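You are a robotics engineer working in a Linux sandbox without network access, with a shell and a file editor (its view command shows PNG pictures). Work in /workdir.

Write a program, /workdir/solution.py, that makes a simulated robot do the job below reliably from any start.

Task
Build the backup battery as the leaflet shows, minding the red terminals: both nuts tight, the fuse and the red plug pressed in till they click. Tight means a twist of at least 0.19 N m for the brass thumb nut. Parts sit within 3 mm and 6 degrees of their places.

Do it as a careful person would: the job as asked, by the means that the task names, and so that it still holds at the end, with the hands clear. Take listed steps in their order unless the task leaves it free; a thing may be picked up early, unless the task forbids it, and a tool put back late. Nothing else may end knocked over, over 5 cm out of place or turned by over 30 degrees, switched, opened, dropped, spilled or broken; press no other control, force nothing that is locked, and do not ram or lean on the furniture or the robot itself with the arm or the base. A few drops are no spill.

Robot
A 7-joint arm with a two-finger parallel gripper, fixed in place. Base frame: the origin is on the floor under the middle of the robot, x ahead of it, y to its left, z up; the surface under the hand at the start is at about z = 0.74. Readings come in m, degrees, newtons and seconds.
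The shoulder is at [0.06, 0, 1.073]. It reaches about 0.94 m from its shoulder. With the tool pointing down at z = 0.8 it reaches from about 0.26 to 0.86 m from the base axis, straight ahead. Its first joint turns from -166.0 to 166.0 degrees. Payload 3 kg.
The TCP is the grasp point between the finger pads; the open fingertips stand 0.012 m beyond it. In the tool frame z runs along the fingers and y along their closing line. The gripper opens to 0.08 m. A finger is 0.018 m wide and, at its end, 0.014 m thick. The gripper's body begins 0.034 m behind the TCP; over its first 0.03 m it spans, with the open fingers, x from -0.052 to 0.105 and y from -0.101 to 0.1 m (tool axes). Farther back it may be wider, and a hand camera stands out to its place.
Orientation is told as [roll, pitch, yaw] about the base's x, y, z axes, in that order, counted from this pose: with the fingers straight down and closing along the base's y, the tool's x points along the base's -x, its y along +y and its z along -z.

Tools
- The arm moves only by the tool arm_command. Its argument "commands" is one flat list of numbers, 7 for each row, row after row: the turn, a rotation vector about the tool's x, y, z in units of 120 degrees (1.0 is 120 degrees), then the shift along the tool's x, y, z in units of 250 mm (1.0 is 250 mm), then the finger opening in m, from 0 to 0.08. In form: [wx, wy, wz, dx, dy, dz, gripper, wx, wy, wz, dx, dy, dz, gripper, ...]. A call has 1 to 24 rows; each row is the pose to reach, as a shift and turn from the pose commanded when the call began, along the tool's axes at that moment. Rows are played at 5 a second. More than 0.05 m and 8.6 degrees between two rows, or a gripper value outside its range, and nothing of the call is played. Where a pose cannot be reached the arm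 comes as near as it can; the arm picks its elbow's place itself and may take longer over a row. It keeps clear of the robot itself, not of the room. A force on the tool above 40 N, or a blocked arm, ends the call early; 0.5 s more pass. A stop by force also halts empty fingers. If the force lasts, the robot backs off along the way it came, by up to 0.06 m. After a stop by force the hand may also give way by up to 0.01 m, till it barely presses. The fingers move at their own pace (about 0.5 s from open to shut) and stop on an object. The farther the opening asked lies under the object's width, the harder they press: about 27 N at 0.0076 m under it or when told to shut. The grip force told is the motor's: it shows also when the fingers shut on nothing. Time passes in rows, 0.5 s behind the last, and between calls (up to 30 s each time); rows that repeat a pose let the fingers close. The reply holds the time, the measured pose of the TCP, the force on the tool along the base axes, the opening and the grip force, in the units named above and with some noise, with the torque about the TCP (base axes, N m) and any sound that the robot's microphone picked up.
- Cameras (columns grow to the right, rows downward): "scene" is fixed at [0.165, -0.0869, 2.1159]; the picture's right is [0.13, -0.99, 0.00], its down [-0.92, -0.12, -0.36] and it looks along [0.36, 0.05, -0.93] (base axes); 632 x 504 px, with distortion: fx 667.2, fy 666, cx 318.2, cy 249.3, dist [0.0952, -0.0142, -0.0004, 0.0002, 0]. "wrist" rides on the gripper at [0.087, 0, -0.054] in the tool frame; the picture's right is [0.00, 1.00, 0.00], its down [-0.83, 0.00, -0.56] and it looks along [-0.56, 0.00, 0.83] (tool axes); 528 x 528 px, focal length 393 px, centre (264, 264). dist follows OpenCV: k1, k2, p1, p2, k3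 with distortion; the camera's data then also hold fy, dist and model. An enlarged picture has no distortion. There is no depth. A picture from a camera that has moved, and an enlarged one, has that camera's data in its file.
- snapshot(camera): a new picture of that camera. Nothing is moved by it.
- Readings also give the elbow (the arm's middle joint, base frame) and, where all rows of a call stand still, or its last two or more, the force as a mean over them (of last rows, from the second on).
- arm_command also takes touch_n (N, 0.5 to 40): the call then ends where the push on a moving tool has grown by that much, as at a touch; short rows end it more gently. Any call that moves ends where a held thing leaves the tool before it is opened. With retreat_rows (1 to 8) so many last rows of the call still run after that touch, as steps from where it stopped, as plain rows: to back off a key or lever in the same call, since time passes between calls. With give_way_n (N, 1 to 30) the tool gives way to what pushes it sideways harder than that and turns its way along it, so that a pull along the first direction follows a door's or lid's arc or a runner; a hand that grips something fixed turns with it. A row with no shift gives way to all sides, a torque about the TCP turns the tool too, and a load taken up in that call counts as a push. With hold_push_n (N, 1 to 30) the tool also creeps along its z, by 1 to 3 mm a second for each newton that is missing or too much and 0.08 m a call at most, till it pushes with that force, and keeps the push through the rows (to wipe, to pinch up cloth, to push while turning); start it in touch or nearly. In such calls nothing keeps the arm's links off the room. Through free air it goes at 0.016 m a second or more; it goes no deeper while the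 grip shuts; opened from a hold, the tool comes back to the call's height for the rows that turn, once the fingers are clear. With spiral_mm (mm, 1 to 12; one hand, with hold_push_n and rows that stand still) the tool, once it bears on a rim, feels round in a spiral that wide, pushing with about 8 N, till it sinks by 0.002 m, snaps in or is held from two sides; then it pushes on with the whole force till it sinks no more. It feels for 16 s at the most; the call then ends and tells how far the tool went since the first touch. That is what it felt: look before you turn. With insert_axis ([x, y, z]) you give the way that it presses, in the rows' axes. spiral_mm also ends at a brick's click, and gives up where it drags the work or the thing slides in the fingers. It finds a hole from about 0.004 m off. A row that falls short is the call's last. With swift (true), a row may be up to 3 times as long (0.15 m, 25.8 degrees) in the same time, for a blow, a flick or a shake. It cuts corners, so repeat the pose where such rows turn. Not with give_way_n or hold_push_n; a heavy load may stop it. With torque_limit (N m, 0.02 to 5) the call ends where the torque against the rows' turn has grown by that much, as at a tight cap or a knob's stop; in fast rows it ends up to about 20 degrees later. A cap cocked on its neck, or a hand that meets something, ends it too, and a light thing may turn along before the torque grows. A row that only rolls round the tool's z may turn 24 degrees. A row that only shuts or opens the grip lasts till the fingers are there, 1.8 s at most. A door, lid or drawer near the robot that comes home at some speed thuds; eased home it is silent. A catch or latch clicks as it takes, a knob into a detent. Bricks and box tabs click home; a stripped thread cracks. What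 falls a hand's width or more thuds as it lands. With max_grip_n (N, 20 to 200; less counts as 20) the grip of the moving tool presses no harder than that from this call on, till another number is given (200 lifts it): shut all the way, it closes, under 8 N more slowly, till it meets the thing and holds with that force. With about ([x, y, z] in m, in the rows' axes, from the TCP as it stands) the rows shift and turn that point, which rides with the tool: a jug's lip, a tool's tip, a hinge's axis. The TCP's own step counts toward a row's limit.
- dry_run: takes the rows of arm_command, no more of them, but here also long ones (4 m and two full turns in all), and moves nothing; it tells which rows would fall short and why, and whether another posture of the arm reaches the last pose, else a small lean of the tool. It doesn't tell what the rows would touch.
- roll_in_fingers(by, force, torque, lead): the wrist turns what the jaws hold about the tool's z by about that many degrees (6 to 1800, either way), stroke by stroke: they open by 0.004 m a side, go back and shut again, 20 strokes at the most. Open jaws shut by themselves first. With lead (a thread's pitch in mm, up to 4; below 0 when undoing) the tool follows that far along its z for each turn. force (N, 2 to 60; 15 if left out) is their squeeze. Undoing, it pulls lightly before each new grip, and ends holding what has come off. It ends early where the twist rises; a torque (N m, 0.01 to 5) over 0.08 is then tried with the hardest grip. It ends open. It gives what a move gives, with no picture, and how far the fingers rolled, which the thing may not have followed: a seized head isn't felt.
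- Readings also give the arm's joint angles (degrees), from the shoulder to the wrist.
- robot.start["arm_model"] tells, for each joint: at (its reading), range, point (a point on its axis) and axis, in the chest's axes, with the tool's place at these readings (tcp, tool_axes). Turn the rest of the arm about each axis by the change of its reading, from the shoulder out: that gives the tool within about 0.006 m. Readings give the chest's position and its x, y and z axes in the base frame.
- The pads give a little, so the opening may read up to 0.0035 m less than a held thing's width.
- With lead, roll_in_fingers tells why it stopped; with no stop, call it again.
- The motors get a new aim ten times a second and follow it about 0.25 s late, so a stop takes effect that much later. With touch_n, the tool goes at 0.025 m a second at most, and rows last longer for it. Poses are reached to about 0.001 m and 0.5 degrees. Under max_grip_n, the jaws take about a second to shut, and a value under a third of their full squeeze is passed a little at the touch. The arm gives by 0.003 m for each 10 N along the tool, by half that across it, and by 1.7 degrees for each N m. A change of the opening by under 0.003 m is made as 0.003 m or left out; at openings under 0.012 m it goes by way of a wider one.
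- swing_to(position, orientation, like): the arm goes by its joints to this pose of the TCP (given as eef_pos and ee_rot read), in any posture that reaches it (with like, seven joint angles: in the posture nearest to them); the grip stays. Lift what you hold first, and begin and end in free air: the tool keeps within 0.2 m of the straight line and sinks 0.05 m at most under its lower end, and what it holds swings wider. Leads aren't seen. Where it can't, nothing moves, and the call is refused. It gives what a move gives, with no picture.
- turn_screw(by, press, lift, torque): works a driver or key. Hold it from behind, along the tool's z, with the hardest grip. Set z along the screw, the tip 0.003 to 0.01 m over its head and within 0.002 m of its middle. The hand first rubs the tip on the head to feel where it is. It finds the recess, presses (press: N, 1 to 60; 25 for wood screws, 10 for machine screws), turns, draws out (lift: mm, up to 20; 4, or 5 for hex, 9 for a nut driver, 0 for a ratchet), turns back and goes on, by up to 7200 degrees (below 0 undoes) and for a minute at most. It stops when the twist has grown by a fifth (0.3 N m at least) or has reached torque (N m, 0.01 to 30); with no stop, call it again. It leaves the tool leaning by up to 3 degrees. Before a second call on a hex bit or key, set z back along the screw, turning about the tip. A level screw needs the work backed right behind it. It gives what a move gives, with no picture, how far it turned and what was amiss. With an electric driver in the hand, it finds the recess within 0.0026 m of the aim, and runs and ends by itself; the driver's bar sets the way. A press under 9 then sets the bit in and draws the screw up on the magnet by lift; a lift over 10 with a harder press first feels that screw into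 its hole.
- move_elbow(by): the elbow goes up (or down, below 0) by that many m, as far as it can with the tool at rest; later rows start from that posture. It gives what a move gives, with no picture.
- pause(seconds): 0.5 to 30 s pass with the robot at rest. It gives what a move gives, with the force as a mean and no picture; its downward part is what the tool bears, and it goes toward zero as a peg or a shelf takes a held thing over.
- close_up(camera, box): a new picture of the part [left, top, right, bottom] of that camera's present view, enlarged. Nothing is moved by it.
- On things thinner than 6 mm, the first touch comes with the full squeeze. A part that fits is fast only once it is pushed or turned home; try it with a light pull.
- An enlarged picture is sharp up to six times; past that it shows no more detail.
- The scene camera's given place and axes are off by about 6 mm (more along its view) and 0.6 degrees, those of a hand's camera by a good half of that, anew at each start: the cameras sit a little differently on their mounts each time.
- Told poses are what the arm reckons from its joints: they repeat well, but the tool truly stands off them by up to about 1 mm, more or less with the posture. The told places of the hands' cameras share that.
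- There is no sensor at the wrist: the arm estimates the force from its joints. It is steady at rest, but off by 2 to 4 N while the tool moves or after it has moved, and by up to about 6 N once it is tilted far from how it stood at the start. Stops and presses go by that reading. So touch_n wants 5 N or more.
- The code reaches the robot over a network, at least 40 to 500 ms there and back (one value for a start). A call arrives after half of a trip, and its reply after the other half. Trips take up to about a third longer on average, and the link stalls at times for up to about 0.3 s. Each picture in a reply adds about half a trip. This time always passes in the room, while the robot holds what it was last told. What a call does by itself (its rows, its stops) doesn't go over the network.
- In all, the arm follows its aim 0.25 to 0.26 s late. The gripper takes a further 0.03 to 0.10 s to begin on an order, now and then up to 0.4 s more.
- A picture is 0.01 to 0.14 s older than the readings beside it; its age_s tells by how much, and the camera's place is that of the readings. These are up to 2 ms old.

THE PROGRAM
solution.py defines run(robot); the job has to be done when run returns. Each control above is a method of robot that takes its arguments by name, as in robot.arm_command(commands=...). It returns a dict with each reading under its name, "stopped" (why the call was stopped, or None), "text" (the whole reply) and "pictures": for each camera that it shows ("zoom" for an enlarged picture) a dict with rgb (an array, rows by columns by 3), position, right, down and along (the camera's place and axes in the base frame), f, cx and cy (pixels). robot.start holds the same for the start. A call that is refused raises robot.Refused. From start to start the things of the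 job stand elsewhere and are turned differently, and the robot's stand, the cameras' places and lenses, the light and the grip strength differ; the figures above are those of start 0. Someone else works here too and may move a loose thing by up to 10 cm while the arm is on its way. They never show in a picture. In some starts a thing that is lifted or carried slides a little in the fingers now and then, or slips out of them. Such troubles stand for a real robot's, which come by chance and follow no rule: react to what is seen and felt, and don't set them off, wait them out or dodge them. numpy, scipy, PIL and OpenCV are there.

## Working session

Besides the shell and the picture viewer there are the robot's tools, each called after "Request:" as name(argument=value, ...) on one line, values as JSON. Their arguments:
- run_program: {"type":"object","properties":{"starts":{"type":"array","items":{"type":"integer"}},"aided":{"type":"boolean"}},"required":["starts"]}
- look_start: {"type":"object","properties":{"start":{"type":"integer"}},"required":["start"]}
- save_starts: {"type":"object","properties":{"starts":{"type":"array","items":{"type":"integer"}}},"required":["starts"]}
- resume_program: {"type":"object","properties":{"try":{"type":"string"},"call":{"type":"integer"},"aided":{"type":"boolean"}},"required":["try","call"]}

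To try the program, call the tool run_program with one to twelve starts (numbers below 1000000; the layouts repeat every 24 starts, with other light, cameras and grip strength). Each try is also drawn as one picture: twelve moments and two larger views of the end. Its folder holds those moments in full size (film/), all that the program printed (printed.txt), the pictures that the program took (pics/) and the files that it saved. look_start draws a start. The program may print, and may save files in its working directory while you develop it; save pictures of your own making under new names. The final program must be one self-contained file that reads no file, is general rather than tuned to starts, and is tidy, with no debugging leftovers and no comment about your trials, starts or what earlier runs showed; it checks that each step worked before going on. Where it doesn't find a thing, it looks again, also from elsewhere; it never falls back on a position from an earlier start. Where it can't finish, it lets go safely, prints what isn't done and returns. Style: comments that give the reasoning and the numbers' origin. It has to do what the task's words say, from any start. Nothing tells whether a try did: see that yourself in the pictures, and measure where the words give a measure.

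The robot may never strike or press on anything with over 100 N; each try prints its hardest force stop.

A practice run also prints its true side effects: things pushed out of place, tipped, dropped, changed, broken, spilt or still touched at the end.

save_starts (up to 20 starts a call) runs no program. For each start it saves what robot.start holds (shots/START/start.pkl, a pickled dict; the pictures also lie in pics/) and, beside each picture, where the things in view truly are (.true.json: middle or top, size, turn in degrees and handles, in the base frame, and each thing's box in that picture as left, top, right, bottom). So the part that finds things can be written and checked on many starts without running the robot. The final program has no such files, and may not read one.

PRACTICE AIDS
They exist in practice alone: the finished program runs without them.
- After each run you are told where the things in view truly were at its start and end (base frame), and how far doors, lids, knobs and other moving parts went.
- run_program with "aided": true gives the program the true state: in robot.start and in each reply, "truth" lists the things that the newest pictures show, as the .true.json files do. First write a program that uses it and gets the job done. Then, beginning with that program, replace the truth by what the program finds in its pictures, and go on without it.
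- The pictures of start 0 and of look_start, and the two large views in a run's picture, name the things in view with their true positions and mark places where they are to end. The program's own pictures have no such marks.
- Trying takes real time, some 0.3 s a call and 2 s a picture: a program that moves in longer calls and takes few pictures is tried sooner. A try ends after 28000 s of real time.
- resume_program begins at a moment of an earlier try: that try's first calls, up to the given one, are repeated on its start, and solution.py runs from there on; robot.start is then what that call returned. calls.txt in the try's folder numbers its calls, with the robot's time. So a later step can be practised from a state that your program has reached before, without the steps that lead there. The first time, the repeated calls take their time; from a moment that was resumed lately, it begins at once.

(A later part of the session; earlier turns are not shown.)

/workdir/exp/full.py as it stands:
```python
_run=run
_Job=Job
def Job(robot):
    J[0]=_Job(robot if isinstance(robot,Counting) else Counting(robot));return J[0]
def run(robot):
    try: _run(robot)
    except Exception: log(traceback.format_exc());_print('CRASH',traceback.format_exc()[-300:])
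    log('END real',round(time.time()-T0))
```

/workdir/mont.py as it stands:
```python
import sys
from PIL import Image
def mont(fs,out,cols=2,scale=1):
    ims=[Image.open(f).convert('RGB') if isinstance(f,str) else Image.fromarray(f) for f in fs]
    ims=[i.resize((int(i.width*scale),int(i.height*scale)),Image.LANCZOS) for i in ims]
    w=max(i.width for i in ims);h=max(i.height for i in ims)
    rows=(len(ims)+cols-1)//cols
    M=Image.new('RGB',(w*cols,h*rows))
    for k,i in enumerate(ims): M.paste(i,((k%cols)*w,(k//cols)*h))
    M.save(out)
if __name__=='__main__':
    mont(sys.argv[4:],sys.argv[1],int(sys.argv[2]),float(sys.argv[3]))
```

```bash
cd /workdir; cat src/e_search.py src/c1_shape.py; python3 build.py exp/devrun.py exp/hooks.py exp/full.py
```

```text
# ---------------------------------------------------------------- finding things

def agreement(shape, poses, views, rivals=1.0):
    """For each pose, the area (m^2, over the views) whose colours speak for it less the area that
    speaks against it, and the whole area that would show. What the things painted into the views
    explain is taken off, unless rivals is 0."""
    points, layer, shown = shape.patches
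    score, area = np.zeros(len(poses)), np.zeros(len(poses))
    for view in views:
        local = inv(view.camera) @ poses
        R, t = local[:, :3, :3], local[:, :3, 3]
        toward = -((R @ shape.centre + t)[:, None] @ R)[:, 0]
        placed = points @ R.transpose(0, 2, 1) + t[:, None]
        square, seen = view.lookup(placed)
        nearness = placed[..., 2].mean() / placed[..., 2].clip(0.02)  # what is nearer covers more pixels
        weight = shown[(toward @ DIRECTIONS.T).argmax(1)] * seen * nearness ** 2
        fit = view.likeness.ravel()[layer * view.depth.size + square] - rivals * view.claim.ravel()[square]
        score += (weight * fit.clip(-1)).sum(1)
        area += weight.sum(1)
    return score, area


def nearest_views(views, point, count):
    """The views that show the point from nearest by, as far as it is in plain sight."""
    def merit(view):
        local = apply(inv(view.camera), point + 25 * MM * spiral(12))
        return view.lookup(local)[1].mean() ** 2 * view.f / np.linalg.norm(local[0])
    return sorted(views, key=merit, reverse=True)[:count]


def leads(shape, views, grid, allowed):
    """Places in the grid, best first, where all views that see them show the shape's main colour."""
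    _, layers, shown = shape.patches
    layer = (np.bincount(layers, shown.sum(0), len(SURFACES)) / np.sqrt([s[0] for s in SURFACES.values()])).argmax()
    votes, voters = np.zeros(grid.shape[:3]), np.full(grid.shape[:3], 0.7)
    for view in views:
        square, seen = view.lookup(apply(inv(view.camera), grid))
        votes += seen * (view.likeness[layer] - view.claim).clip(0).ravel()[square]
        voters += seen
    step = grid[1, 0, 0, 0] - grid[0, 0, 0, 0]
    evidence = ndimage.gaussian_filter((votes / voters) ** 2, max(0.6, 0.2 * shape.radius / step), mode="constant")
    evidence *= allowed
    peaks = (evidence == ndimage.maximum_filter(evidence, 2 * int(0.7 * shape.radius / step) + 1)) & (evidence > 0.02)
    return grid[peaks][np.argsort(-evidence[peaks])]


def laid(shape, R, xy, lift):
    """Poses with these turns, the middle over xy and the lowest point lift above the table."""
    height = TABLE + lift - (R[:, 2] @ shape.tips.T).min(1)
    return pose(R, np.column_stack([xy, height]) - R @ shape.centre)


def search(shape, views, lead, rng, rests):
    """Poses near the lead that the colours agree with, best first: random poses on the rests to begin
    with, then the best ten, of as many rests as may be, are each improved by ever smaller changes."""
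    n, chains, brood = 1500, 10, 30
    rest = rng.integers(len(rests), size=n)
    R = turn(rng.uniform(-np.pi, np.pi, (n, 1)) * UP) @ rests[rest]
    xy = lead[:2] + rng.normal(size=(n, 2)) * 0.25 * shape.radius
    lift = (lead[2] - TABLE + (R[:, 2] @ shape.tips.T).min(1) + rng.normal(size=n) * 5 * MM).clip(0)
    lift *= rng.random(n) < 0.3
    order = np.argsort(-agreement(shape, laid(shape, R, xy, lift), views)[0])[:150]
    repeats = np.tril(rest[order] == rest[order, None]).sum(1)
    best = order[np.argsort(repeats, kind="stable")[:chains]]
    for size in np.geomspace(1, 0.1, 14):
        R, xy, lift = (np.repeat(a[best], brood, 0) for a in (R, xy, lift))
        change = rng.normal(size=(len(R), 6)) * size * (rng.random((len(R), 6)) < (0.3, 0.3, 0.7, 0.7, 0.7, 0.3))
        change[::brood] = 0
        R = turn(change[:, :3] * 0.3) @ R
        xy, lift = xy + change[:, 3:5] * 0.2 * shape.radius, (lift + change[:, 5] * 0.2 * shape.radius).clip(0)
        score = agreement(shape, laid(shape, R, xy, lift), views)[0]
        best = score.reshape(chains, brood).argmax(1) + brood * np.arange(chains)
    return laid(shape, R, xy, lift)[best[np.argsort(-score[best])]]


def search_held(load, views, tool, rng):
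    """Poses of a part between the pads that the colours agree with, best first. It may have slid
    along them and swivelled round the closing line."""
    chains, brood, scale = 6, 40, (0.25, 5 * MM, 7 * MM)

    def poses(x):
        slid = pose(turn(x[:, :1] * (0, 1, 0)), x[:, 1:2] * (1, 0, 0) + x[:, 2:] * UP)
        return tool @ shift(z=6 * MM) @ slid @ shift(z=-6 * MM) @ inv(tool) @ load.T

    low, high = (-1, -12 * MM, -8 * MM), (1, 12 * MM, 20 * MM)  # farther, and the pads would have lost it
    x = (rng.normal(size=(1500, 3)) * scale * (1.6, 1, 1) + (0, 0, 4 * MM)).clip(low, high)
    x = x[np.argsort(-agreement(load.shape, poses(x), views)[0])[:chains]]
    for size in np.geomspace(0.5, 0.05, 8):
        change = rng.normal(size=(chains * brood, 3)) * scale * size
        change[::brood] = 0
        x = (np.repeat(x, brood, 0) + change).clip(low, high)
        score = agreement(load.shape, poses(x), views)[0].reshape(chains, brood)
        x = x[score.argmax(1) + brood * np.arange(chains)]
    return poses(x[np.argsort(-score.max(1))])


def rested(thing, rests):
    """The pose of the thing put flat on the table on the nearest of its rests, and the turn that takes."""
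    up = rests[(rests[:, 2] @ thing.T[2, :3]).argmax(), 2]
    R = tipping(thing.T[:3, :3] @ up, UP) @ thing.T[:3, :3]
    return laid(thing.shape, R[None], thing.middle[None, :2], 0)[0], angle_between(up, thing.T[2, :3])


def settle(thing, views, others, rests, spreads):
    """Fit the thing's edges, freely and, if that may be so, as lying flat on the table.
    Returns the share of its edges that were found."""
    free = adjust([thing], views, others, spreads, ANYHOW)
    T, tilt = rested(thing, rests)
    if tilt < 25 and thing.lift < 5 * MM:
        flat = thing.at(T)
        found = adjust([flat], views, [o for o in others if o is not thing], spreads[-3:], ON_TABLE)
        if found > 0.93 * free:
            thing.T = flat.T
            return found
    return free


def white_of(views):
    """The table top fills most of the pictures and is their brightest wide surface."""
    pixels = np.concatenate([view.rgb[::4, ::4].reshape(-1, 3) for view in views]).astype(np.float32)
    low, high = np.percentile(pixels[:, 1], (65, 95))
    return np.median(pixels[(pixels[:, 1] >= low) & (pixels[:, 1] <= high)], 0)


def table_margin(views, places):
    """How far inside the table's outline each of a grid of places lies."""
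    votes = np.zeros(places.shape[:2])
    for view in views:
        square, seen = view.lookup(apply(inv(view.camera), places))
        bare = view.likeness[[SURFACE_NUMBER["table"], SURFACE_NUMBER["shadow"]]].max(0).ravel()[square] > -0.1
        votes += seen * np.where(bare, 1, -1)
    regions = ndimage.label(ndimage.binary_opening(votes > 0, iterations=2))[0]
    top = regions == np.bincount(regions[regions > 0]).argmax()
    sides = ConvexHull(places[top][:, :2]).equations
    return -(places[..., :2] @ sides[:, :2].T + sides[:, 2]).max(-1)


def landmarks(views):
    """Points in space that two of the views both show."""
    sift, features, points = cv2.SIFT_create(1500), [], [np.zeros((0, 3))]
    for view in views:
        keys, looks = sift.detectAndCompute(cv2.cvtColor(view.rgb, cv2.COLOR_RGB2GRAY), None)
        if len(keys) > 2:
            features.append((view.eye, unit(view.rays([np.add(k.pt, 0.5) for k in keys])), looks))
    for (a, rays_a, looks_a), (b, rays_b, looks_b) in itertools.combinations(features, 2):
        pairs = [(m.queryIdx, m.trainIdx) for m, second in cv2.BFMatcher().knnMatch(looks_a, looks_b, k=2)
                 if m.distance < 0.8 * second.distance]
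        i, j = np.array(pairs, int).reshape(-1, 2).T
        u, v = rays_a[i], rays_b[j]
        n = np.cross(u, v)
        s, t = ((np.cross(b - a, w) * n).sum(1, keepdims=True) / ((n * n).sum(1, keepdims=True) + 1e-12)
                for w in (v, u))
        meet = (np.linalg.norm(a + s * u - b - t * v, axis=1) < 6 * MM) & (np.linalg.norm(n, axis=1) > 0.14)
        points.append((a + s * u)[meet & (np.minimum(s, t)[:, 0] > 0.1)])
    return np.concatenate(points)


def find_leaflet(views):
    """The leaflet, an A3 card that leans back by 30 degrees, from the print on it: a list of one or none."""
    points = landmarks(views)
    points = points[(points[:, 2] > TABLE + 0.015) & (points[:, 2] < TABLE + 0.27)]
    if len(points) < 20:
        return []
    attitudes = turn(np.radians(np.arange(0, 360, 0.5))[:, None] * UP) @ rx(-30)
    depths = np.sort(attitudes[:, :, 1] @ points.T, axis=1)
    counts = np.array([np.searchsorted(d, d + 8 * MM) - np.arange(len(d)) for d in depths])
    k, first = np.unravel_index(counts.argmax(), counts.shape)
    if counts[k, first] < 20:
        return []
    R, local = attitudes[k], points @ attitudes[k]
    local = local[np.abs(local[:, 1] - depths[k, first] - 4 * MM) < 4.1 * MM]
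    left, right = np.percentile(local[:, 0], (1, 99))
    middle = R @ ((left + right) / 2, np.median(local[:, 1]), 0)
    # The print spans 385 mm; what wasn't seen of it may lie on either side. The stand is behind the card.
    width = 425 + max(0, 385 - (right - left) / MM)
    return [Thing("leaflet", Shape([block("table", 0, 29, width, 60, 0, 305)]),
                  pose(R, middle + R[:, 2] * (TABLE - middle[2]) / R[2, 2]))]

# ---------------------------------------------------------------- shapes

def spiral(count):
    """So many directions, spread evenly."""
    z, a = 1 - (2 * np.arange(count) + 1) / count, np.arange(count) * np.pi * (3 - 5 ** 0.5)
    return np.stack([np.sqrt(1 - z * z) * np.cos(a), np.sqrt(1 - z * z) * np.sin(a), z], 1)


DIRECTIONS = spiral(200)


class Solid:
    """A convex piece: rings of corners (mm, anticlockwise) stacked along z."""

    def __init__(self, rings, colour):
        self.rings, self.colour = np.array(rings, float), colour
        levels, k = self.rings.shape[:2]
        self.corners = self.rings.reshape(-1, 3) * MM
        at = np.arange(levels * k).reshape(levels, k)
        self.faces = [[at[l, i], at[l, (i + 1) % k], at[l + 1, (i + 1) % k], at[l + 1, i]]
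                      for l in range(levels - 1) for i in range(k)] + [list(at[0, ::-1]), list(at[-1])]
        polygons = [self.corners[f] for f in self.faces]
        self.normals = unit([np.cross(p, np.roll(p, -1, 0)).sum(0) for p in polygons])
        self.offsets = np.array([n @ p[0] for n, p in zip(self.normals, polygons)])
        owner = {(a, b): n for n, f in enumerate(self.faces) for a, b in zip(f, f[1:] + f[:1])}
        self.edges = np.array([(a, b, n, owner[b, a]) for (a, b), n in owner.items() if a < b])

    def moved(self, T):
        return Solid(apply(T, self.rings * MM) / MM, self.colour)

    def boxes(self):
        """Boxes that fill it, each as its middle and three half edges: one, or four for a round piece."""
        z = unit(self.rings[-1].mean(0) - self.rings[0].mean(0))
        x = unit(self.rings[0, 1] - self.rings[0, 0])
        axes = np.array([x, np.cross(z, x), z])
        low, high = (self.corners @ axes.T).min(0), (self.corners @ axes.T).max(0)
        middle, half = (low + high) / 2 @ axes, (high - low) / 2
        if self.rings.shape[1] == 4 or half[0] < 4 * MM:
            return [np.vstack([middle, axes * half[:, None]])]
        return [np.vstack([middle, rz(a) @ axes * (half * (0.96, 0.4, 1))[:, None]]) for a in (0, 45, 90, 135)]


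def rectangle(x0, x1, y0, y1, z):
    return [(x0, y0, z), (x1, y0, z), (x1, y1, z), (x0, y1, z)]


def circle(x, y, r, z):
    a = np.linspace(0, 2 * np.pi, 24, endpoint=False)
    r = r * 1.006  # a 24-gon this much wider has the circle's mean radius
    return np.stack([x + r * np.cos(a), y + r * np.sin(a), np.full(24, float(z))], 1)


def chamfered(z0, z1, foot, top):
    """(height, inset) of the rings of a piece with chamfers at its foot and top."""
    return [(z0, foot)] * bool(foot) + [(z0 + foot, 0), (z1 - top, 0)] + [(z1, top)] * bool(top)


def block(colour, x, y, width, depth, z0, z1, foot=0, top=0):
    return Solid([rectangle(x - width / 2 + c, x + width / 2 - c, y - depth / 2 + c, y + depth / 2 - c, z)
                  for z, c in chamfered(z0, z1, foot, top)], colour)


def peg(colour, x, y, diameter, z0, z1, foot=0, top=0):
    return Solid([circle(x, y, diameter / 2 - c, z) for z, c in chamfered(z0, z1, foot, top)], colour)


def hole(x, y, diameter, z, facing=1):
    return circle(x, y, diameter / 2, z), (0, 0, facing)


def slot(x, y, width, depth, z):
    return rectangle(x - width / 2, x + width / 2, y - depth / 2, y + depth / 2, z), (0, 0, 1)


class Shape:
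    """A rigid thing: convex solids, and the rims of holes drawn on their faces."""

    def __init__(self, solids, rims=()):
        self.solids = solids
        self.normals = np.concatenate([s.normals for s in solids])
        self.offsets = np.concatenate([s.offsets for s in solids])
        self.first = np.cumsum([0] + [len(s.normals) for s in solids[:-1]])
        self.layers = np.array([SURFACE_NUMBER[s.colour] for s in solids])
        self.corners = np.concatenate([s.corners for s in solids])
        low, high = self.corners.min(0), self.corners.max(0)
        self.centre, self.size = (low + high) / 2, high - low
        self.radius = float(np.linalg.norm(self.corners - self.centre, axis=1).max())
        ends = [s.corners[s.edges[:, :2]] for s in solids]
        sides = [s.normals[s.edges[:, 2:]] for s in solids]
        self.n_solid_edges = sum(len(e) for e in ends)
        for ring, normal in rims:
            ring = np.array(ring, float) * MM
            ends.append(np.stack([ring, np.roll(ring, -1, 0)], 1))
            sides.append(np.tile(np.array(normal, float), (len(ring), 2, 1)))
        self.ends, self.sides = np.concatenate(ends), np.concatenate(sides)
        self.creased = (self.sides[:, 0] * self.sides[:, 1]).sum(1) < 0.93  # over 21 degrees
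        self.creased[self.n_solid_edges:] = True
        self.boxes = np.concatenate([s.boxes() for s in solids])
        self.hull = ConvexHull(self.corners)
        self.tips = self.corners[self.hull.vertices] - self.centre

    @cached_property
    def rests(self):
        """The turns that lay the shape on each of the large faces of its hull."""
        normals, offsets = self.hull.equations[:, :3], self.hull.equations[:, 3]
        exits = (DIRECTIONS @ normals.T / -(offsets + normals @ self.centre)).argmax(1)
        _, face, count = np.unique(normals[exits].round(3) + 0.0, axis=0, return_index=True, return_counts=True)
        return np.array([tipping(n, -UP) for n in normals[exits[face[count >= 3]]]])

    @cached_property
    def patches(self):
        """Some 300 surface points, their surfaces' numbers, and the area that each shows to the DIRECTIONS."""
        fans = [np.array([s.corners[[f[0], f[i], f[i + 1]]] for f in s.faces for i in range(1, len(f) - 1)])
                for s in self.solids]
        spans = [np.cross(t[:, 1] - t[:, 0], t[:, 2] - t[:, 0]) / 2 for t in fans]
        totals = np.array([np.linalg.norm(s, axis=1).sum() for s in spans])
        counts = np.ceil(360 * totals ** 0.7 / (totals ** 0.7).sum()).astype(int)  # small solids get extra
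        points, normals = [], []
        for t, span, total, n in zip(fans, spans, totals, counts):
            k = np.searchsorted(np.cumsum(np.linalg.norm(span, axis=1)), (np.arange(n) + 0.5) / n * total)
            u, v = np.sqrt((np.arange(n) + 0.5) * 0.755 % 1)[:, None], ((np.arange(n) + 0.5) * 0.57 % 1)[:, None]
            points.append(t[k, 0] * (1 - u) + t[k, 1] * u * (1 - v) + t[k, 2] * u * v)
            normals.append(unit(span[k]))
        points, normals = np.concatenate(points), np.concatenate(normals)
        shown = np.clip(DIRECTIONS @ normals.T, 0, None) * np.repeat(totals / counts, counts)
        for d, row in zip(DIRECTIONS, shown):
            live = row > 0
            row[live] *= np.isinf(self.cast((points + 0.05 * MM * normals)[live], np.tile(d, (live.sum(), 1)))[0])
        keep = shown.any(0)
        return points[keep], np.repeat(self.layers, counts)[keep], shown[:, keep]

    def cast(self, origins, rays):
        """Where each ray first enters the shape (inf if never), with the solid and the face."""
        toward = rays @ self.normals.T
        toward = np.where(np.abs(toward) < 1e-12, 1e-12, toward)
        t = (self.offsets - np.atleast_2d(origins) @ self.normals.T) / toward
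        entries = np.where(toward < 0, t, -np.inf)
        enter = np.maximum.reduceat(entries, self.first, axis=1)
        leave = np.minimum.reduceat(np.where(toward > 0, t, np.inf), self.first, axis=1)
        enter = np.where((enter < leave) & (leave > 0), enter, np.inf)
        depth = enter.min(1)
        return depth, enter.argmin(1), (entries == depth[:, None]).argmax(1)

    def visible_edges(self, eye, spacing):
        """Points, about spacing apart, on the edges that show from the eye: their edges' numbers
        and their shares of the way along."""
        facing = ((eye - self.ends[:, :1]) * self.sides).sum(2) > 0
        live = np.nonzero(np.where(self.creased, facing.any(1), facing[:, 0] != facing[:, 1]))[0]
        along = self.ends[live, 1] - self.ends[live, 0]
        length = np.linalg.norm(np.cross(along, unit(self.ends[live, 0] - eye)), axis=1)
        total = np.cumsum(length)
        marks = np.arange(spacing / 2, total[-1], spacing)
        k = np.searchsorted(total, marks)
        edge, share = live[k], 1 - (total[k] - marks) / length[k]
        points = self.edge_points(edge, share)
        # Rays just to each side tell whether the edge is hidden, or a mere seam in one face.
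        rays, distance = unit(points - eye), np.linalg.norm(points - eye, axis=1)
        aside = unit(np.cross(along[k], rays)) * 0.1 * MM
        (d1, s1, f1), (d2, s2, f2) = (self.cast(eye, unit(points + a - eye)) for a in (aside, -aside))
        seam = (np.isfinite(d1 + d2) & (self.layers[s1] == self.layers[s2]) & (edge < self.n_solid_edges)
                & ((self.normals[f1] * self.normals[f2]).sum(1) > 0.999) & (np.maximum(d1, d2) < distance + MM))
        keep = (np.minimum(d1, d2) > distance - 1.2 * MM) & ~seam
        return edge[keep], share[keep]

    def edge_points(self, edge, share):
        return self.ends[edge, 0] + (self.ends[edge, 1] - self.ends[edge, 0]) * share[:, None]



class Thing:
    """A shape at a pose."""

    def __init__(self, name, shape, T):
        self.name, self.shape, self.T = name, shape, T
        self.views = []  # those taken of it since it last moved

    @property
    def middle(self):
        return apply(self.T, self.shape.centre)

    @property
    def lift(self):
        """The height of its lowest point over the table."""
        return float(self.corners[:, 2].min()) - TABLE

    @property
    def corners(self):
        return apply(self.T, self.shape.tips + self.shape.centre)

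    def at(self, T):
        return Thing(self.name, self.shape, T)


def joined(things, T):
    """The things as one shape, in the axes of T."""
    return Shape([solid.moved(inv(T) @ thing.T) for thing in things for solid in thing.shape.solids])
2037 lines
```

Request:
run_program(starts=[0])

```text
start 0: the program ran to its end; ended at 1240 s after 921 calls; force stops 0; side effects: none; picture: runs/026_start0/film.png
truly, at the start (base frame, m): battery frame middle [0.643, -0.114, 0.821], turned -88.0 degrees; blue battery cell middle [0.621, 0.326, 0.79], turned -75.0 degrees; blue battery cell middle [0.581, 0.108, 0.79], turned 83.0 degrees; blue battery cell middle [0.762, 0.168, 0.79], turned -168.0 degrees; blue battery cell middle [0.578, 0.268, 0.79], turned 90.0 degrees; green cell divider middle [0.669, 0.164, 0.796], turned -85.0 degrees; orange cell link middle [0.48, -0.413, 0.753], turned -170.0 degrees; green cell divider middle [0.673, 0.121, 0.796], turned -85.0 degrees; orange cell link middle [0.74, -0.192, 0.753], turned -6.0 degrees; green cell divider middle [0.676, 0.084, 0.796], turned -85.0 degrees; orange cell link middle [0.756, -0.143, 0.753], turned -152.0 degrees; black battery lid middle [0.878, -0.243, 0.764], turned -4.0 degrees; brass thumb nut middle [0.59, 0.016, 0.748], turned -86.0 degrees; brass thumb nut middle [0.556, -0.122, 0.748], turned -64.0 degrees; yellow fuse middle [0.641, 0.019, 0.744], turned -65.0 degrees; red isolator plug middle [0.461, -0.355, 0.749], turned 105.0 degrees
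truly, at the end (base frame, m): battery frame middle [0.643, -0.114, 0.821], turned -88.0 degrees; blue battery cell middle [0.643, -0.099, 0.799], turned 92.0 degrees; blue battery cell middle [0.645, -0.16, 0.799], turned 92.0 degrees; blue battery cell middle [0.644, -0.129, 0.799], turned -88.0 degrees; blue battery cell middle [0.641, -0.068, 0.799], turned -88.0 degrees; green cell divider middle [0.642, -0.084, 0.813], turned -88.0 degrees; orange cell link middle [0.624, -0.085, 0.853], turned 93.0 degrees; green cell divider middle [0.643, -0.114, 0.813], turned -88.0 degrees; orange cell link middle [0.802, -0.168, 0.753], turned -4.0 degrees; green cell divider middle [0.644, -0.145, 0.813], turned 93.0 degrees; orange cell link middle [0.661, -0.113, 0.853], turned -88.0 degrees; black battery lid middle [0.878, -0.243, 0.764], turned -4.0 degrees; brass thumb nut middle [0.59, 0.016, 0.748], turned -86.0 degrees; brass thumb nut middle [0.556, -0.122, 0.748], turned -64.0 degrees; yellow fuse middle [0.641, 0.019, 0.744], turned -65.0 degrees; red isolator plug middle [0.461, -0.355, 0.749], turned 105.0 degrees
the right divider: it doesn't sit right
the right divider: the divider isn't where it was
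the rear link: a fuse lies 0.000 m from where it was
the left front link: a link lies 0.350 m from where it was
the right front link: the grip on the link failed
the right front link: a link is nowhere to be seen
Given up: the right front link isn't in its place.
Not done: the right front link, the lid, the left nut, the right nut, the fuse, the plug.
```

```bash
cd /workdir; cut -c1-220 runs/026_start0/log.txt
```

```text
[  45   61.9] mount [-2.68  0.62  2.01]mm [-0.22  0.27  0.13]deg grip 0.1
[  45   61.9]     leaflet [0.93 0.2  0.86] yaw   -97 tilt   30 lift -29.5
[  45   61.9]     frame   [ 0.64 -0.11  0.82] yaw   -88 tilt    0 lift -0.0
[  45   61.9]     cell    [0.76 0.17 0.79] yaw  -168 tilt    0 lift -0.0
[  45   61.9]     cell    [0.58 0.27 0.79] yaw    90 tilt    0 lift -0.0
[  45   61.9]     cell    [0.62 0.33 0.79] yaw   -75 tilt    0 lift -0.0
[  45   61.9]     cell    [0.58 0.11 0.79] yaw    83 tilt    0 lift -0.0
[  45   61.9]     rack    [0.67 0.12 0.76] yaw   -85 tilt    0 lift -0.0
[  45   61.9]     divider [0.67 0.16 0.8 ] yaw   -85 tilt    0 lift  6.0
[  45   61.9]     divider [0.67 0.12 0.8 ] yaw   -85 tilt    0 lift  6.0
[  45   61.9]     divider [0.68 0.08 0.8 ] yaw   -85 tilt    0 lift  6.0
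[  45   61.9]     lid     [ 0.88 -0.24  0.76] yaw    -4 tilt   28 lift -0.0
[  45   61.9]     fuse    [0.64 0.02 0.74] yaw   135 tilt   90 lift -0.0
[  45   61.9]     plug    [ 0.46 -0.35  0.75] yaw   105 tilt  108 lift -0.0
[  45   61.9]     link    [ 0.76 -0.14  0.75] yaw    28 tilt    0 lift -0.0
[  45   61.9]     stand   [ 0.71 -0.33  0.76] yaw   -90 tilt    0 lift -0.0
[  45   61.9]     rail    [ 0.58 -0.26  0.75] yaw    -0 tilt    0 lift -0.0
[  45   61.9]     holder  [ 0.61 -0.37  0.75] yaw   -90 tilt    0 lift -1.1
[  45   61.9]     nut     [ 0.56 -0.12  0.75] yaw  -158 tilt    0 lift -0.0
[  45   61.9]     nut     [0.59 0.02 0.75] yaw    55 tilt    0 lift -0.0
[  45   61.9] checkpoint 0 real 65
[  45   61.9] plan cell 1 at [0.58 0.27 0.79] w 56.0 tcp [ 1.79  0.   81.52] lean 18>18 seat 0.5s
[  50   83.5]   inspect [0.81 0.59] [0.15 0.23 0.  ]mm [ 0.   -0.    0.03]deg lift 0.0 tilt 0
[  58   94.4]   load 0.64 [0.84 0.31 1.17]mm [-0.28 -0.22 -0.24]deg g 0.0559 27.5
[  63  101.4]   load 0.75 [-1.11 -1.13 -1.05]mm [0.19 0.14 0.1 ]deg g 0.0559 27.5
[  63  101.4]   battery 0.59 [-0.23 -0.29  0.22]mm [-0.01  0.07  0.02]deg
[  66  108.6]   load 0.69 [-0.2   0.15  0.23]mm [-0.03  0.12  0.02]deg g 0.0559 27.2
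[  66  108.6]   battery 0.60 [ 0.23  0.15 -0.57]mm [ 0.03 -0.02  0.03]deg
[  78  121.2]   battery 0.60 [ 0.08 -0.09 -0.02]mm [-0.02  0.02 -0.03]deg
[  78  121.2]   sits [1.01 0.34 0.92]mm [ 0.02 -0.51  0.01]deg
[  78  121.2] VERIFY cell 1 True 0.61 0.66
[  78  121.2] checkpoint 1 real 123
[  78  121.2] plan cell 3 at [0.76 0.17 0.79] w 56.0 tcp [-0.61  0.   81.77] lean 6>6 seat 0.4s
[  84  128.5]   inspect [0.82 0.63] [ 0.38  0.04 -0.  ]mm [-0.    0.    0.11]deg lift -0.0 tilt 0
[  92  139.5]   load 0.79 [-1.48 -0.51  1.36]mm [ 0.03  0.27 -0.01]deg g 0.0559 26.6
[  96  146.1]   load 0.66 [-0.13  0.56 -0.91]mm [ 0.07 -0.12  0.03]deg g 0.0559 27.6
[  96  146.1]   battery 0.52 [0.13 0.46 0.46]mm [ 0.   -0.09 -0.09]deg
[  99  152.8]   load 0.71 [ 0.54 -0.5  -0.19]mm [ 0.01 -0.22 -0.03]deg g 0.0559 27.4
[  99  152.8]   battery 0.53 [-0.12 -0.4  -0.49]mm [-0.06 -0.06  0.09]deg
[ 115  168.5]   battery 0.58 [-0.08  0.49  0.34]mm [ 0.08 -0.01  0.03]deg
[ 115  168.5]   sits [-0.43  0.37  1.18]mm [ 0.05  0.35 -0.03]deg
[ 115  168.5] VERIFY cell 3 True 0.66 0.74
[ 115  168.5] checkpoint 2 real 179
[ 115  168.5] plan cell 2 at [0.62 0.33 0.79] w 56.0 tcp [-0.61  0.   81.77] lean 6>6 seat 0.3s
[ 121  175.6]   inspect [0.71 0.56] [-0.29  0.09  0.  ]mm [0.  0.  0.1]deg lift -0.0 tilt 0
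[ 129  186.6]   load 0.65 [-0.66  0.61  0.46]mm [ 0.34  0.26 -0.06]deg g 0.0559 26.8
[ 133  194.1]   load 0.69 [ 1.07 -0.34 -0.6 ]mm [-0.15  0.04 -0.02]deg g 0.0559 27.0
[ 133  194.1]   battery 0.51 [-0.61 -0.4   0.02]mm [-0.04  0.13 -0.06]deg
[ 136  200.7]   load 0.81 [0.38 0.48 0.21]mm [ 0.   -0.34  0.1 ]deg g 0.0559 26.9
[ 136  200.7]   battery 0.54 [ 0.41 -0.04 -0.35]mm [0.05 0.09 0.01]deg
[ 146  211.1]   battery 0.55 [ 0.    0.01 -0.88]mm [-0.09  0.05  0.06]deg
[ 146  211.1]   sits [-0.7  -0.05  1.83]mm [ 0.2   0.65 -0.25]deg
[ 146  211.1] VERIFY cell 2 True 0.60 0.65
[ 146  211.1] checkpoint 3 real 223
[ 146  211.1] plan cell 4 at [0.58 0.11 0.79] w 56.0 tcp [ 1.21  0.   81.67] lean 12>12 seat 0.2s
[ 152  219.8]   inspect [0.76 0.6 ] [ 0.02  0.07 -0.  ]mm [ 0.    0.   -0.06]deg lift -0.0 tilt 0
[ 160  230.8]   load 0.80 [ 0.57 -0.11 -0.46]mm [-0.33 -0.03  0.09]deg g 0.0559 26.4
[ 165  237.4]   load 0.63 [-0.12 -0.22  0.23]mm [0.03 0.01 0.01]deg g 0.0559 27.0
[ 165  237.4]   battery 0.42 [0.4  0.24 1.74]mm [ 0.06 -0.27 -0.14]deg
[ 168  244.7]   load 0.64 [-0.05  0.26  0.1 ]mm [ 0.01  0.04 -0.15]deg g 0.0559 27.2
[ 168  244.7]   battery 0.47 [-0.63 -0.28 -1.1 ]mm [ 0.02 -0.03  0.05]deg
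[ 184  260.4]   battery 0.51 [0.11 0.29 0.19]mm [ 0.    0.03 -0.01]deg
[ 189  266.0]   battery 0.49 [ 0.27  0.15 -0.13]mm [0.15 0.01 0.06]deg
[ 189  266.0]   sits [ 0.06 -0.04  0.9 ]mm [-0.1  -0.08 -0.12]deg
[ 189  266.0] VERIFY cell 4 True 0.64 0.83
[ 189  266.0] checkpoint 4 real 285
[ 189  266.0] plan the left divider at [0.67 0.16 0.8 ] w 16.0 tcp [ 0.29  0.   92.78] lean 6>6 seat 0.9s
[ 195  275.7]   inspect [0.93 0.77] [-0.1  -0.29  0.5 ]mm [ 0.07 -1.67  0.05]deg lift 6.4 tilt 2
[ 203  286.4]   load 0.78 [ 0.4  -0.19  0.1 ]mm [ 0.01 -0.19 -0.04]deg g 0.0161 27.6
[ 208  291.6]   load 0.84 [-0.01 -0.18 -0.46]mm [-0.03 -0.01 -0.01]deg g 0.0161 27.0
[ 208  291.6]   battery 0.49 [-0.02 -0.54  0.05]mm [-0.22  0.14  0.03]deg
[ 211  296.4]   load 0.86 [-0.44  0.1  -0.39]mm [0.04 0.   0.07]deg g 0.0161 26.8
[ 211  296.4]   battery 0.50 [-0.41  0.1  -0.07]mm [ 0.04  0.04 -0.04]deg
[ 225  311.8]   battery 0.48 [ 0.26  0.06 -0.37]mm [-0.06  0.03  0.09]deg
[ 225  311.8]   sits [-0.47  0.41  0.87]mm [ 0.31 -0.3   0.29]deg
[ 225  311.8] VERIFY the left divider True 0.68 0.90
[ 225  311.8] checkpoint 5 real 343
[ 225  311.8] plan the middle divider at [0.67 0.12 0.8 ] w 16.0 tcp [ 0.29  0.   92.78] lean 6>6 seat 0.7s
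[ 230  317.5]   inspect [0.94 0.66] [-0.09 -0.04 -0.02]mm [0.04 1.43 0.03]deg lift 5.9 tilt 1
[ 238  328.6]   load 0.79 [-0.41  0.28  0.36]mm [ 0.28  0.01 -0.05]deg g 0.0161 27.2
[ 243  334.9]   load 0.83 [-0.13 -0.4  -0.07]mm [-0.13 -0.04  0.1 ]deg g 0.0161 26.7
[ 243  334.9]   battery 0.48 [ 0.26 -0.23  0.45]mm [-0.    0.04 -0.04]deg
[ 246  339.9]   load 0.86 [ 0.12 -0.15  0.15]mm [-0.04 -0.03 -0.  ]deg g 0.0161 26.9
[ 246  339.9]   battery 0.48 [-0.29  0.06 -0.22]mm [ 0.01 -0.02 -0.  ]deg
[ 256  351.8]   battery 0.57 [0.21 0.09 0.04]mm [0.03 0.04 0.01]deg
[ 260  356.8]   battery 0.52 [ 0.11  1.13 -0.3 ]mm [ 0.33 -0.07  0.1 ]deg
[ 260  356.8]   sits [-0.12 -1.15  0.63]mm [ 0.57 -0.03  0.04]deg
[ 260  356.8] VERIFY the middle divider True 0.73 0.89
[ 260  356.8] checkpoint 6 real 401
[ 260  356.8] plan the right divider at [0.68 0.08 0.8 ] w 16.0 tcp [ 0.29  0.   92.78] lean 6>6 seat 0.6s
[ 265  364.4]   inspect [0.96 0.68] [-0.19 -0.17 -0.09]mm [ 0.09 -1.41  0.11]deg lift 5.8 tilt 1
[ 273  375.5]   load 0.80 [ 0.13  0.24 -0.09]mm [ 0.1  -0.23 -0.09]deg g 0.0161 27.0
[ 278  384.1]   load 0.84 [0.83 0.09 0.19]mm [-0.08 -0.04  0.09]deg g 0.0161 26.8
[ 278  384.1]   battery 0.46 [-0.25 -0.9  -0.21]mm [-0.44 -0.24 -0.22]deg
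[ 281  388.9]   load 0.85 [-0.15  0.04 -0.44]mm [-0.03 -0.05 -0.03]deg g 0.0161 26.6
[ 281  388.9]   battery 0.51 [ 0.12 -0.13  0.38]mm [ 0.08 -0.04  0.12]deg
[ 297  405.9]   battery 0.47 [ 0.23  0.22 -0.61]mm [ 0.04 -0.11 -0.07]deg
[ 301  410.6]   battery 0.50 [-0.33  0.89 -0.03]mm [0.25 0.41 0.04]deg
[ 305  414.8]   battery 0.48 [ 0.12 -0.81  0.35]mm [-0.35 -0.08 -0.03]deg
[ 305  414.8] VERIFY the right divider False 0.57 None
[ 305  414.8]   recover divider [ 0.64 -0.14  0.81] shows None
[ 314  428.3]   found [ 0.64 -0.14  0.81] [0.6 0.5] lift 20.3 tilt 8
[ 314  428.3] PRINT the right divider: it doesn't sit right
[ 314  428.3] plan the right divider at [ 0.64 -0.14  0.81] w 16.0 tcp [ 0.61  0.   95.77] lean 10>6 seat 0.5s
[ 319  435.0]   recover divider [ 0.64 -0.14  0.81] shows None
[ 328  449.3]   found [ 0.64 -0.14  0.81] [0.72 0.6 ] lift 22.6 tilt 1
[ 328  449.3] PRINT the right divider: the divider isn't where it was
[ 328  449.3] plan the right divider at [ 0.64 -0.14  0.81] w 16.0 tcp [ 0.29  0.   92.78] lean 6>6 seat 0.5s
[ 333  455.8]   inspect [0.75 0.59] [-0.66 -0.92  1.07]mm [-0.65  0.44 -0.14]deg lift 23.8 tilt 0
[ 341  466.7]   load 0.82 [-0.68  0.76 -0.13]mm [ 0.38  0.15 -0.17]deg g 0.0161 27.2
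[ 345  470.8]   load 0.81 [ 0.33 -0.41 -0.49]mm [-0.09 -0.33 -0.06]deg g 0.0161 26.9
[ 345  470.8]   battery 0.47 [ 0.09 -0.01 -0.05]mm [ 0.09 -0.04 -0.09]deg
[ 348  475.2]   load 0.86 [-0.03  0.17  0.21]mm [-0.09  0.38  0.18]deg g 0.0161 27.5
[ 348  475.2]   battery 0.48 [ 0.16 -0.3  -0.39]mm [-0.01 -0.27  0.11]deg
[ 358  487.6]   battery 0.48 [-0.02 -0.04  0.4 ]mm [ 0.01  0.01 -0.05]deg
[ 358  487.6]   sits [-0.19 -0.8   0.15]mm [0.01 0.41 0.41]deg
[ 358  487.6] VERIFY the right divider True 0.70 0.81
[ 358  487.6] checkpoint 7 real 544
[ 358  487.6] plan the rear link at [ 0.76 -0.14  0.75] w 14.0 tcp [ 0.   0.  21.8] lean 0>0 table [0.48 0.21 0.74] 4.7s
[ 364  501.2]   inspect [0.86 0.71] [-0.23 -0.05  0.  ]mm [-0.   -0.   -0.38]deg lift -0.0 tilt 0
[ 372  512.3]   load 0.67 [-0.44  0.45  0.27]mm [-0.19  0.58  0.13]deg g 0.0133 27.1
[ 377  518.3]   load 0.86 [-0.82 -0.35 -1.05]mm [ 0.11 -0.39 -0.02]deg g 0.0133 26.9
[ 383  527.3] plan the rear link at [0.48 0.21 0.75] w 14.0 tcp [-0.   -1.83 26.61] lean 12>12 seat 0.5s
[ 389  533.8]   inspect [0.86 0.83] [ 0.56  0.13 -0.03]mm [ 0.08  0.01 -0.11]deg lift -0.0 tilt 0
[ 397  544.5]   load 0.83 [0.19 0.98 0.18]mm [-0.28 -0.28  0.14]deg g 0.0131 26.7
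[ 402  551.2]   load 0.81 [ 0.3   0.2  -0.89]mm [-0.16  0.26 -0.05]deg g 0.0131 26.8
[ 402  551.2]   recover fuse [0.64 0.02 0.74] shows -0.4054998625832085
[ 411  565.2]   found [0.64 0.02 0.74] [0.73 0.7 ] lift -0.0 tilt 90
[ 411  565.2] PRINT the rear link: a fuse lies 0.000 m from where it was
[ 411  565.2] replan False seat
[ 415  578.3]   load 0.80 [-0.14  0.35  0.61]mm [0.03 0.13 0.08]deg g 0.0131 26.9
[ 415  578.3]   battery 0.43 [-0.51 -0.4   0.29]mm [-0.03  0.38  0.07]deg
[ 418  582.6]   load 0.79 [-0.02 -0.66 -0.4 ]mm [-0.02 -0.11 -0.05]deg g 0.0131 26.8
[ 418  582.6]   battery 0.40 [ 0.5  -1.29 -1.58]mm [ 0.03 -0.16  0.39]deg
[ 423  587.6]   load 0.73 [0.29 0.09 0.27]mm [ 0.07 -0.03  0.27]deg g 0.0131 27.0
[ 428  592.4]   battery 0.38 [-0.18  0.32 -0.52]mm [ 0.03  0.16 -0.46]deg
[ 428  592.4]   sits [-0.26  0.14  0.62]mm [0.51 0.09 0.1 ]deg
[ 428  592.4] VERIFY the rear link True 0.72 0.84
[ 428  592.4] checkpoint 8 real 655
[ 458  632.2] plan the left front link at [ 0.74 -0.19  0.75] w 14.0 tcp [-0.29  0.   18.78] lean 6>6 table [0.48 0.21 0.74] 4.8s
[ 463  649.5]   recover link [ 0.69 -0.14  0.78] shows -0.6831068900227759
[ 473  666.7]   found [ 0.48 -0.41  0.75] [0.79 0.49] lift -0.0 tilt 0
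[ 473  666.7] PRINT the left front link: a link lies 0.350 m from where it was
[ 473  666.7] plan the left front link at [ 0.48 -0.41  0.75] w 14.0 tcp [ 0.    1.83 26.61] lean 12>12 seat 0.7s
[ 478  677.4]   inspect [0.85 0.74] [ 0.65  0.41 -0.  ]mm [ 0.   -0.   -0.43]deg lift -0.0 tilt 0
[ 486  688.4]   load 0.76 [ 0.38 -0.29 -0.01]mm [ 1.03  0.38 -0.29]deg g 0.0131 27.5
[ 491  695.7]   load 0.81 [-0.32  0.49  0.22]mm [-0.2  -0.16  0.18]deg g 0.0131 26.6
[ 491  695.7]   battery 0.37 [0.22 1.87 1.24]mm [ 0.04 -0.19  0.06]deg
[ 494  700.4]   load 0.76 [0.27 0.31 0.07]mm [-0.32  0.05  0.01]deg g 0.0131 27.2
[ 494  700.4]   battery 0.43 [-0.09  0.04  0.05]mm [-0.03  0.   -0.02]deg
[ 499  704.9]   load 0.75 [-0.3  -0.09 -0.18]mm [-0.03 -0.09  0.02]deg g 0.0133 26.8
[ 504  709.6]   battery 0.41 [ 0.1   0.81 -1.68]mm [-0.    0.15  0.08]deg
[ 504  709.6]   sits [ 0.26 -0.77  1.3 ]mm [-0.05 -0.01  0.19]deg
[ 504  709.6] VERIFY the left front link True 0.80 0.93
[ 504  709.6] checkpoint 9 real 759
[ 504  709.6] plan the right front link at [ 0.74 -0.19  0.75] w 14.0 tcp [-0.29  0.   18.78] lean 6>6 table [0.48 0.21 0.74] 4.6s
[ 509  723.6]   inspect [0.84 0.72] [ 0.17 -0.05  0.  ]mm [ 0.   -0.   -0.24]deg lift 0.0 tilt 0
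[ 516  734.6] PRINT the right front link: the grip on the link failed
[ 516  734.6] plan the right front link at [ 0.74 -0.19  0.75] w 14.0 tcp [-0.29  0.   18.78] lean 6>6 table [0.48 0.21 0.74] 4.6s
[ 520  741.5]   recover link [ 0.74 -0.19  0.75] shows -0.9953786698598711
[ 560  794.9] PRINT the right front link: a link is nowhere to be seen
[ 920 1236.3] PRINT Given up: the right front link isn't in its place.
[ 921 1239.8] PRINT Not done: the right front link, the lid, the left nut, the right nut, the fuse, the plug.
[ 921 1239.8] END real 1158
```

```bash
cd /workdir; ls runs/026_start0 | head -100 | tr '\n' ' '; ls runs/026_start0/pics | wc -l; cat exp/runpics.py exp/dev.py exp/load.py; sed -n 1,60p runs/026_start0/calls.txt | cut -c1-150 | head -70
```

```text
calls.txt cp_0.pkl cp_1.pkl cp_2.pkl cp_3.pkl cp_4.pkl cp_5.pkl cp_6.pkl cp_7.pkl cp_8.pkl cp_9.pkl film film.png log.txt pics printed.txt solution.py v0050_insp.jpg v0058_load.jpg v0063_bat.jpg v0066_bat.jpg v0078_bat.jpg v0078_ver.jpg v0084_insp.jpg v0092_load.jpg v0096_bat.jpg v0096_load.jpg v0099_bat.jpg v0115_bat.jpg v0115_ver.jpg v0121_insp.jpg v0129_load.jpg v0133_bat.jpg v0133_load.jpg v0136_bat.jpg v0146_bat.jpg v0146_ver.jpg v0152_insp.jpg v0160_load.jpg v0165_bat.jpg v0168_bat.jpg v0184_bat.jpg v0189_bat.jpg v0189_ver.jpg v0195_insp.jpg v0203_load.jpg v0208_bat.jpg v0211_bat.jpg v0225_bat.jpg v0225_ver.jpg v0230_insp.jpg v0238_load.jpg v0243_bat.jpg v0246_bat.jpg v0256_bat.jpg v0260_bat.jpg v0260_ver.jpg v0265_insp.jpg v0273_load.jpg v0278_bat.jpg v0281_bat.jpg v0297_bat.jpg v0301_bat.jpg v0305_bat.jpg v0305_lost.jpg v0305_ver.jpg v0314_found.jpg v0319_lost.jpg v0328_found.jpg v0333_insp.jpg v0341_load.jpg v0345_bat.jpg v0345_load.jpg v0348_bat.jpg v0358_bat.jpg v0358_ver.jpg v0364_insp.jpg v0372_load.jpg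 v0389_insp.jpg v0397_load.jpg v0402_lost.jpg v0411_found.jpg v0415_bat.jpg v0418_bat.jpg v0423_load.jpg v0428_bat.jpg v0428_ver.jpg v0463_lost.jpg v0473_found.jpg v0478_insp.jpg v0486_load.jpg v0491_bat.jpg v0494_bat.jpg v0499_load.jpg v0504_bat.jpg v0504_ver.jpg v0509_insp.jpg v0520_lost.jpg 568
import json
from PIL import Image
def getpic(path):
    p=json.load(open(path.replace('.png','.json')));p['rgb']=np.array(Image.open(path).convert('RGB'));return p
def run_state(run,cp):
    c=pickle.load(open(f'/workdir/runs/{run}/cp_{cp}.pkl','rb'))
    o=Optics();o.mount,o.white=c['mount'],c['white']
    things=[Thing(n,SHAPES.get(n) or Shape([block("table",0,29,s[0]/MM,60,0,305)]),T) for n,T,s,v in c['things']]
    st=c['start'];T0=pose(Rotation.from_euler("xyz",st["ee_rot"],degrees=True).as_matrix()@DOWN,st["eef_pos"])
    cam=inv(T0)@View(st['pictures']['wrist'],o).told
    return c,o,things,cam
def runview(run,name,o,cam,opening):
    v=View(getpic(f'/workdir/runs/{run}/pics/{name}.png'),o);T=v.told@inv(cam);v.cover=fingers(T,opening);return v,T
def six(D): return f'{D[:3,3]*1e3}mm {np.degrees(rotvec_of(D[:3,:3]))}deg'
class FakeRobot:
    Refused=RuntimeError
    def __init__(s,start): s.start=start
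def offline_job(run,cp):
    c,o,things,cam=run_state(run,cp)
    job=Job(FakeRobot(c['start']));b=job.bench;b.optics.mount,b.optics.white,b.margin=o.mount,o.white,c['margin']
    b.things=things;b.built=[things[k] for k in c['built']]
    return job
def callpics(run):
    """call number -> picture name"""
    calls=[l.split() for l in open(f'/workdir/runs/{run}/calls.txt')]
    shots=[int(c[0]) for c in calls if c and c[-1] in('snapshot','close_up')]
    fs=sorted(glob.glob(f'/workdir/runs/{run}/pics/*.png'),key=lambda f:int(os.path.basename(f).split('_')[0]))
    fs=[os.path.basename(f)[:-4] for f in fs if 'scene' not in f]
    return dict(zip(shots[::-1],fs[::-1]))
TRUE={'battery frame':'frame','blue battery cell':'cell','green cell divider':'divider','orange cell link':'link','black battery lid':'lid','brass thumb nut':'nut','yellow fuse':'fuse','red isolator plug':'plug','link board':'rail','fuse block':'holder','lid rest':'stand'}
def draw(view,things,others=(),scale=1):
    im=cv2.resize(view.rgb,None,fx=scale,fy=scale,interpolation=cv2.INTER_CUBIC)
    for th in things:
        o=Outline(th,view,.001,others,count=1500)
        if len(o.points):
            for u in o.uv*scale: im[int(u[1]):int(u[1])+scale,int(u[0]):int(u[0])+scale]=(0,255,0) if th.name!='divider' else (255,0,255)
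    return im
def versus(th,truth):
    c=[t for t in truth if TRUE.get(t['name'])==th.name]
    tilt=angle_between(th.T[:3,2],UP)
    s=f"{th.name:7s} {th.middle.round(3)} yaw {heading(th.T[:3,0]):5.0f} tilt {tilt:4.0f} lift {th.lift*1e3:4.1f}"
    if c:
        t=min(c,key=lambda t:np.linalg.norm(th.middle-t['centre']))
        s+=f" | err {((th.middle-t['centre'])*1e3).round(1)} yaw {t['yaw']:.0f} tilt {t['tilt']}"
    return s
def draw_belief(view,th,others=(),scale=2,spread=.5):
    im=cv2.resize(view.rgb,None,fx=scale,fy=scale,interpolation=cv2.INTER_CUBIC)
    o=Outline(th,view,3*spread*MM,others)
    if len(o.points):
        w,b=o.match(np.zeros(len(o.points)),spread*MM)
        for u,x in zip(o.uv*scale,b): cv2.circle(im,(int(u[0]),int(u[1])),2,(0,int(255*x),int(255*(1-x))),-1)
    return im
import glob,pickle,sys,os,time
sys.path.insert(0,'/workdir')
from mont import mont
def source(): return ''.join(open(f).read() for f in sorted(glob.glob('/workdir/src/*.py')))
for _f in sorted(glob.glob('/workdir/src/*.py')): exec(compile(open(_f).read(),_f,'exec'))
np.set_printoptions(precision=3,suppress=True,linewidth=160)
1 3.9 s swing_to
2 5.0 s arm_command
3 5.2 s snapshot
4 7.6 s swing_to
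5 8.7 s arm_command
6 8.8 s snapshot
7 10.4 s swing_to
8 12.3 s arm_command
9 12.4 s snapshot
10 14.8 s swing_to
11 16.6 s arm_command
12 16.8 s snapshot
13 19.1 s swing_to
14 20.9 s arm_command
15 21.1 s snapshot
16 23.0 s swing_to
17 24.1 s arm_command
18 24.2 s snapshot
19 25.8 s swing_to
20 26.9 s arm_command
21 27.0 s snapshot
22 29.4 s swing_to
23 31.2 s arm_command
24 31.4 s snapshot
25 33.0 s swing_to
26 34.1 s arm_command
27 34.2 s snapshot
28 35.9 s swing_to
29 37.0 s arm_command
30 37.1 s snapshot
31 44.1 s swing_to
32 45.9 s arm_command
33 46.1 s snapshot
34 48.4 s swing_to
35 49.5 s arm_command
36 49.6 s snapshot
37 52.6 s swing_to
38 53.7 s arm_command
39 53.9 s snapshot
40 57.1 s swing_to
41 58.1 s arm_command
42 58.3 s snapshot
43 60.8 s swing_to
44 61.9 s arm_command
45 62.0 s snapshot
46 78.5 s arm_command
47 82.4 s swing_to
48 83.5 s arm_command
49 83.7 s snapshot
50 83.9 s close_up
51 86.2 s arm_command
52 87.3 s arm_command
53 89.3 s arm_command
54 90.2 s arm_command
55 91.7 s arm_command
56 93.2 s arm_command
57 94.4 s arm_command
58 94.6 s close_up
59 96.8 s arm_command
60 100.3 s swing_to
```

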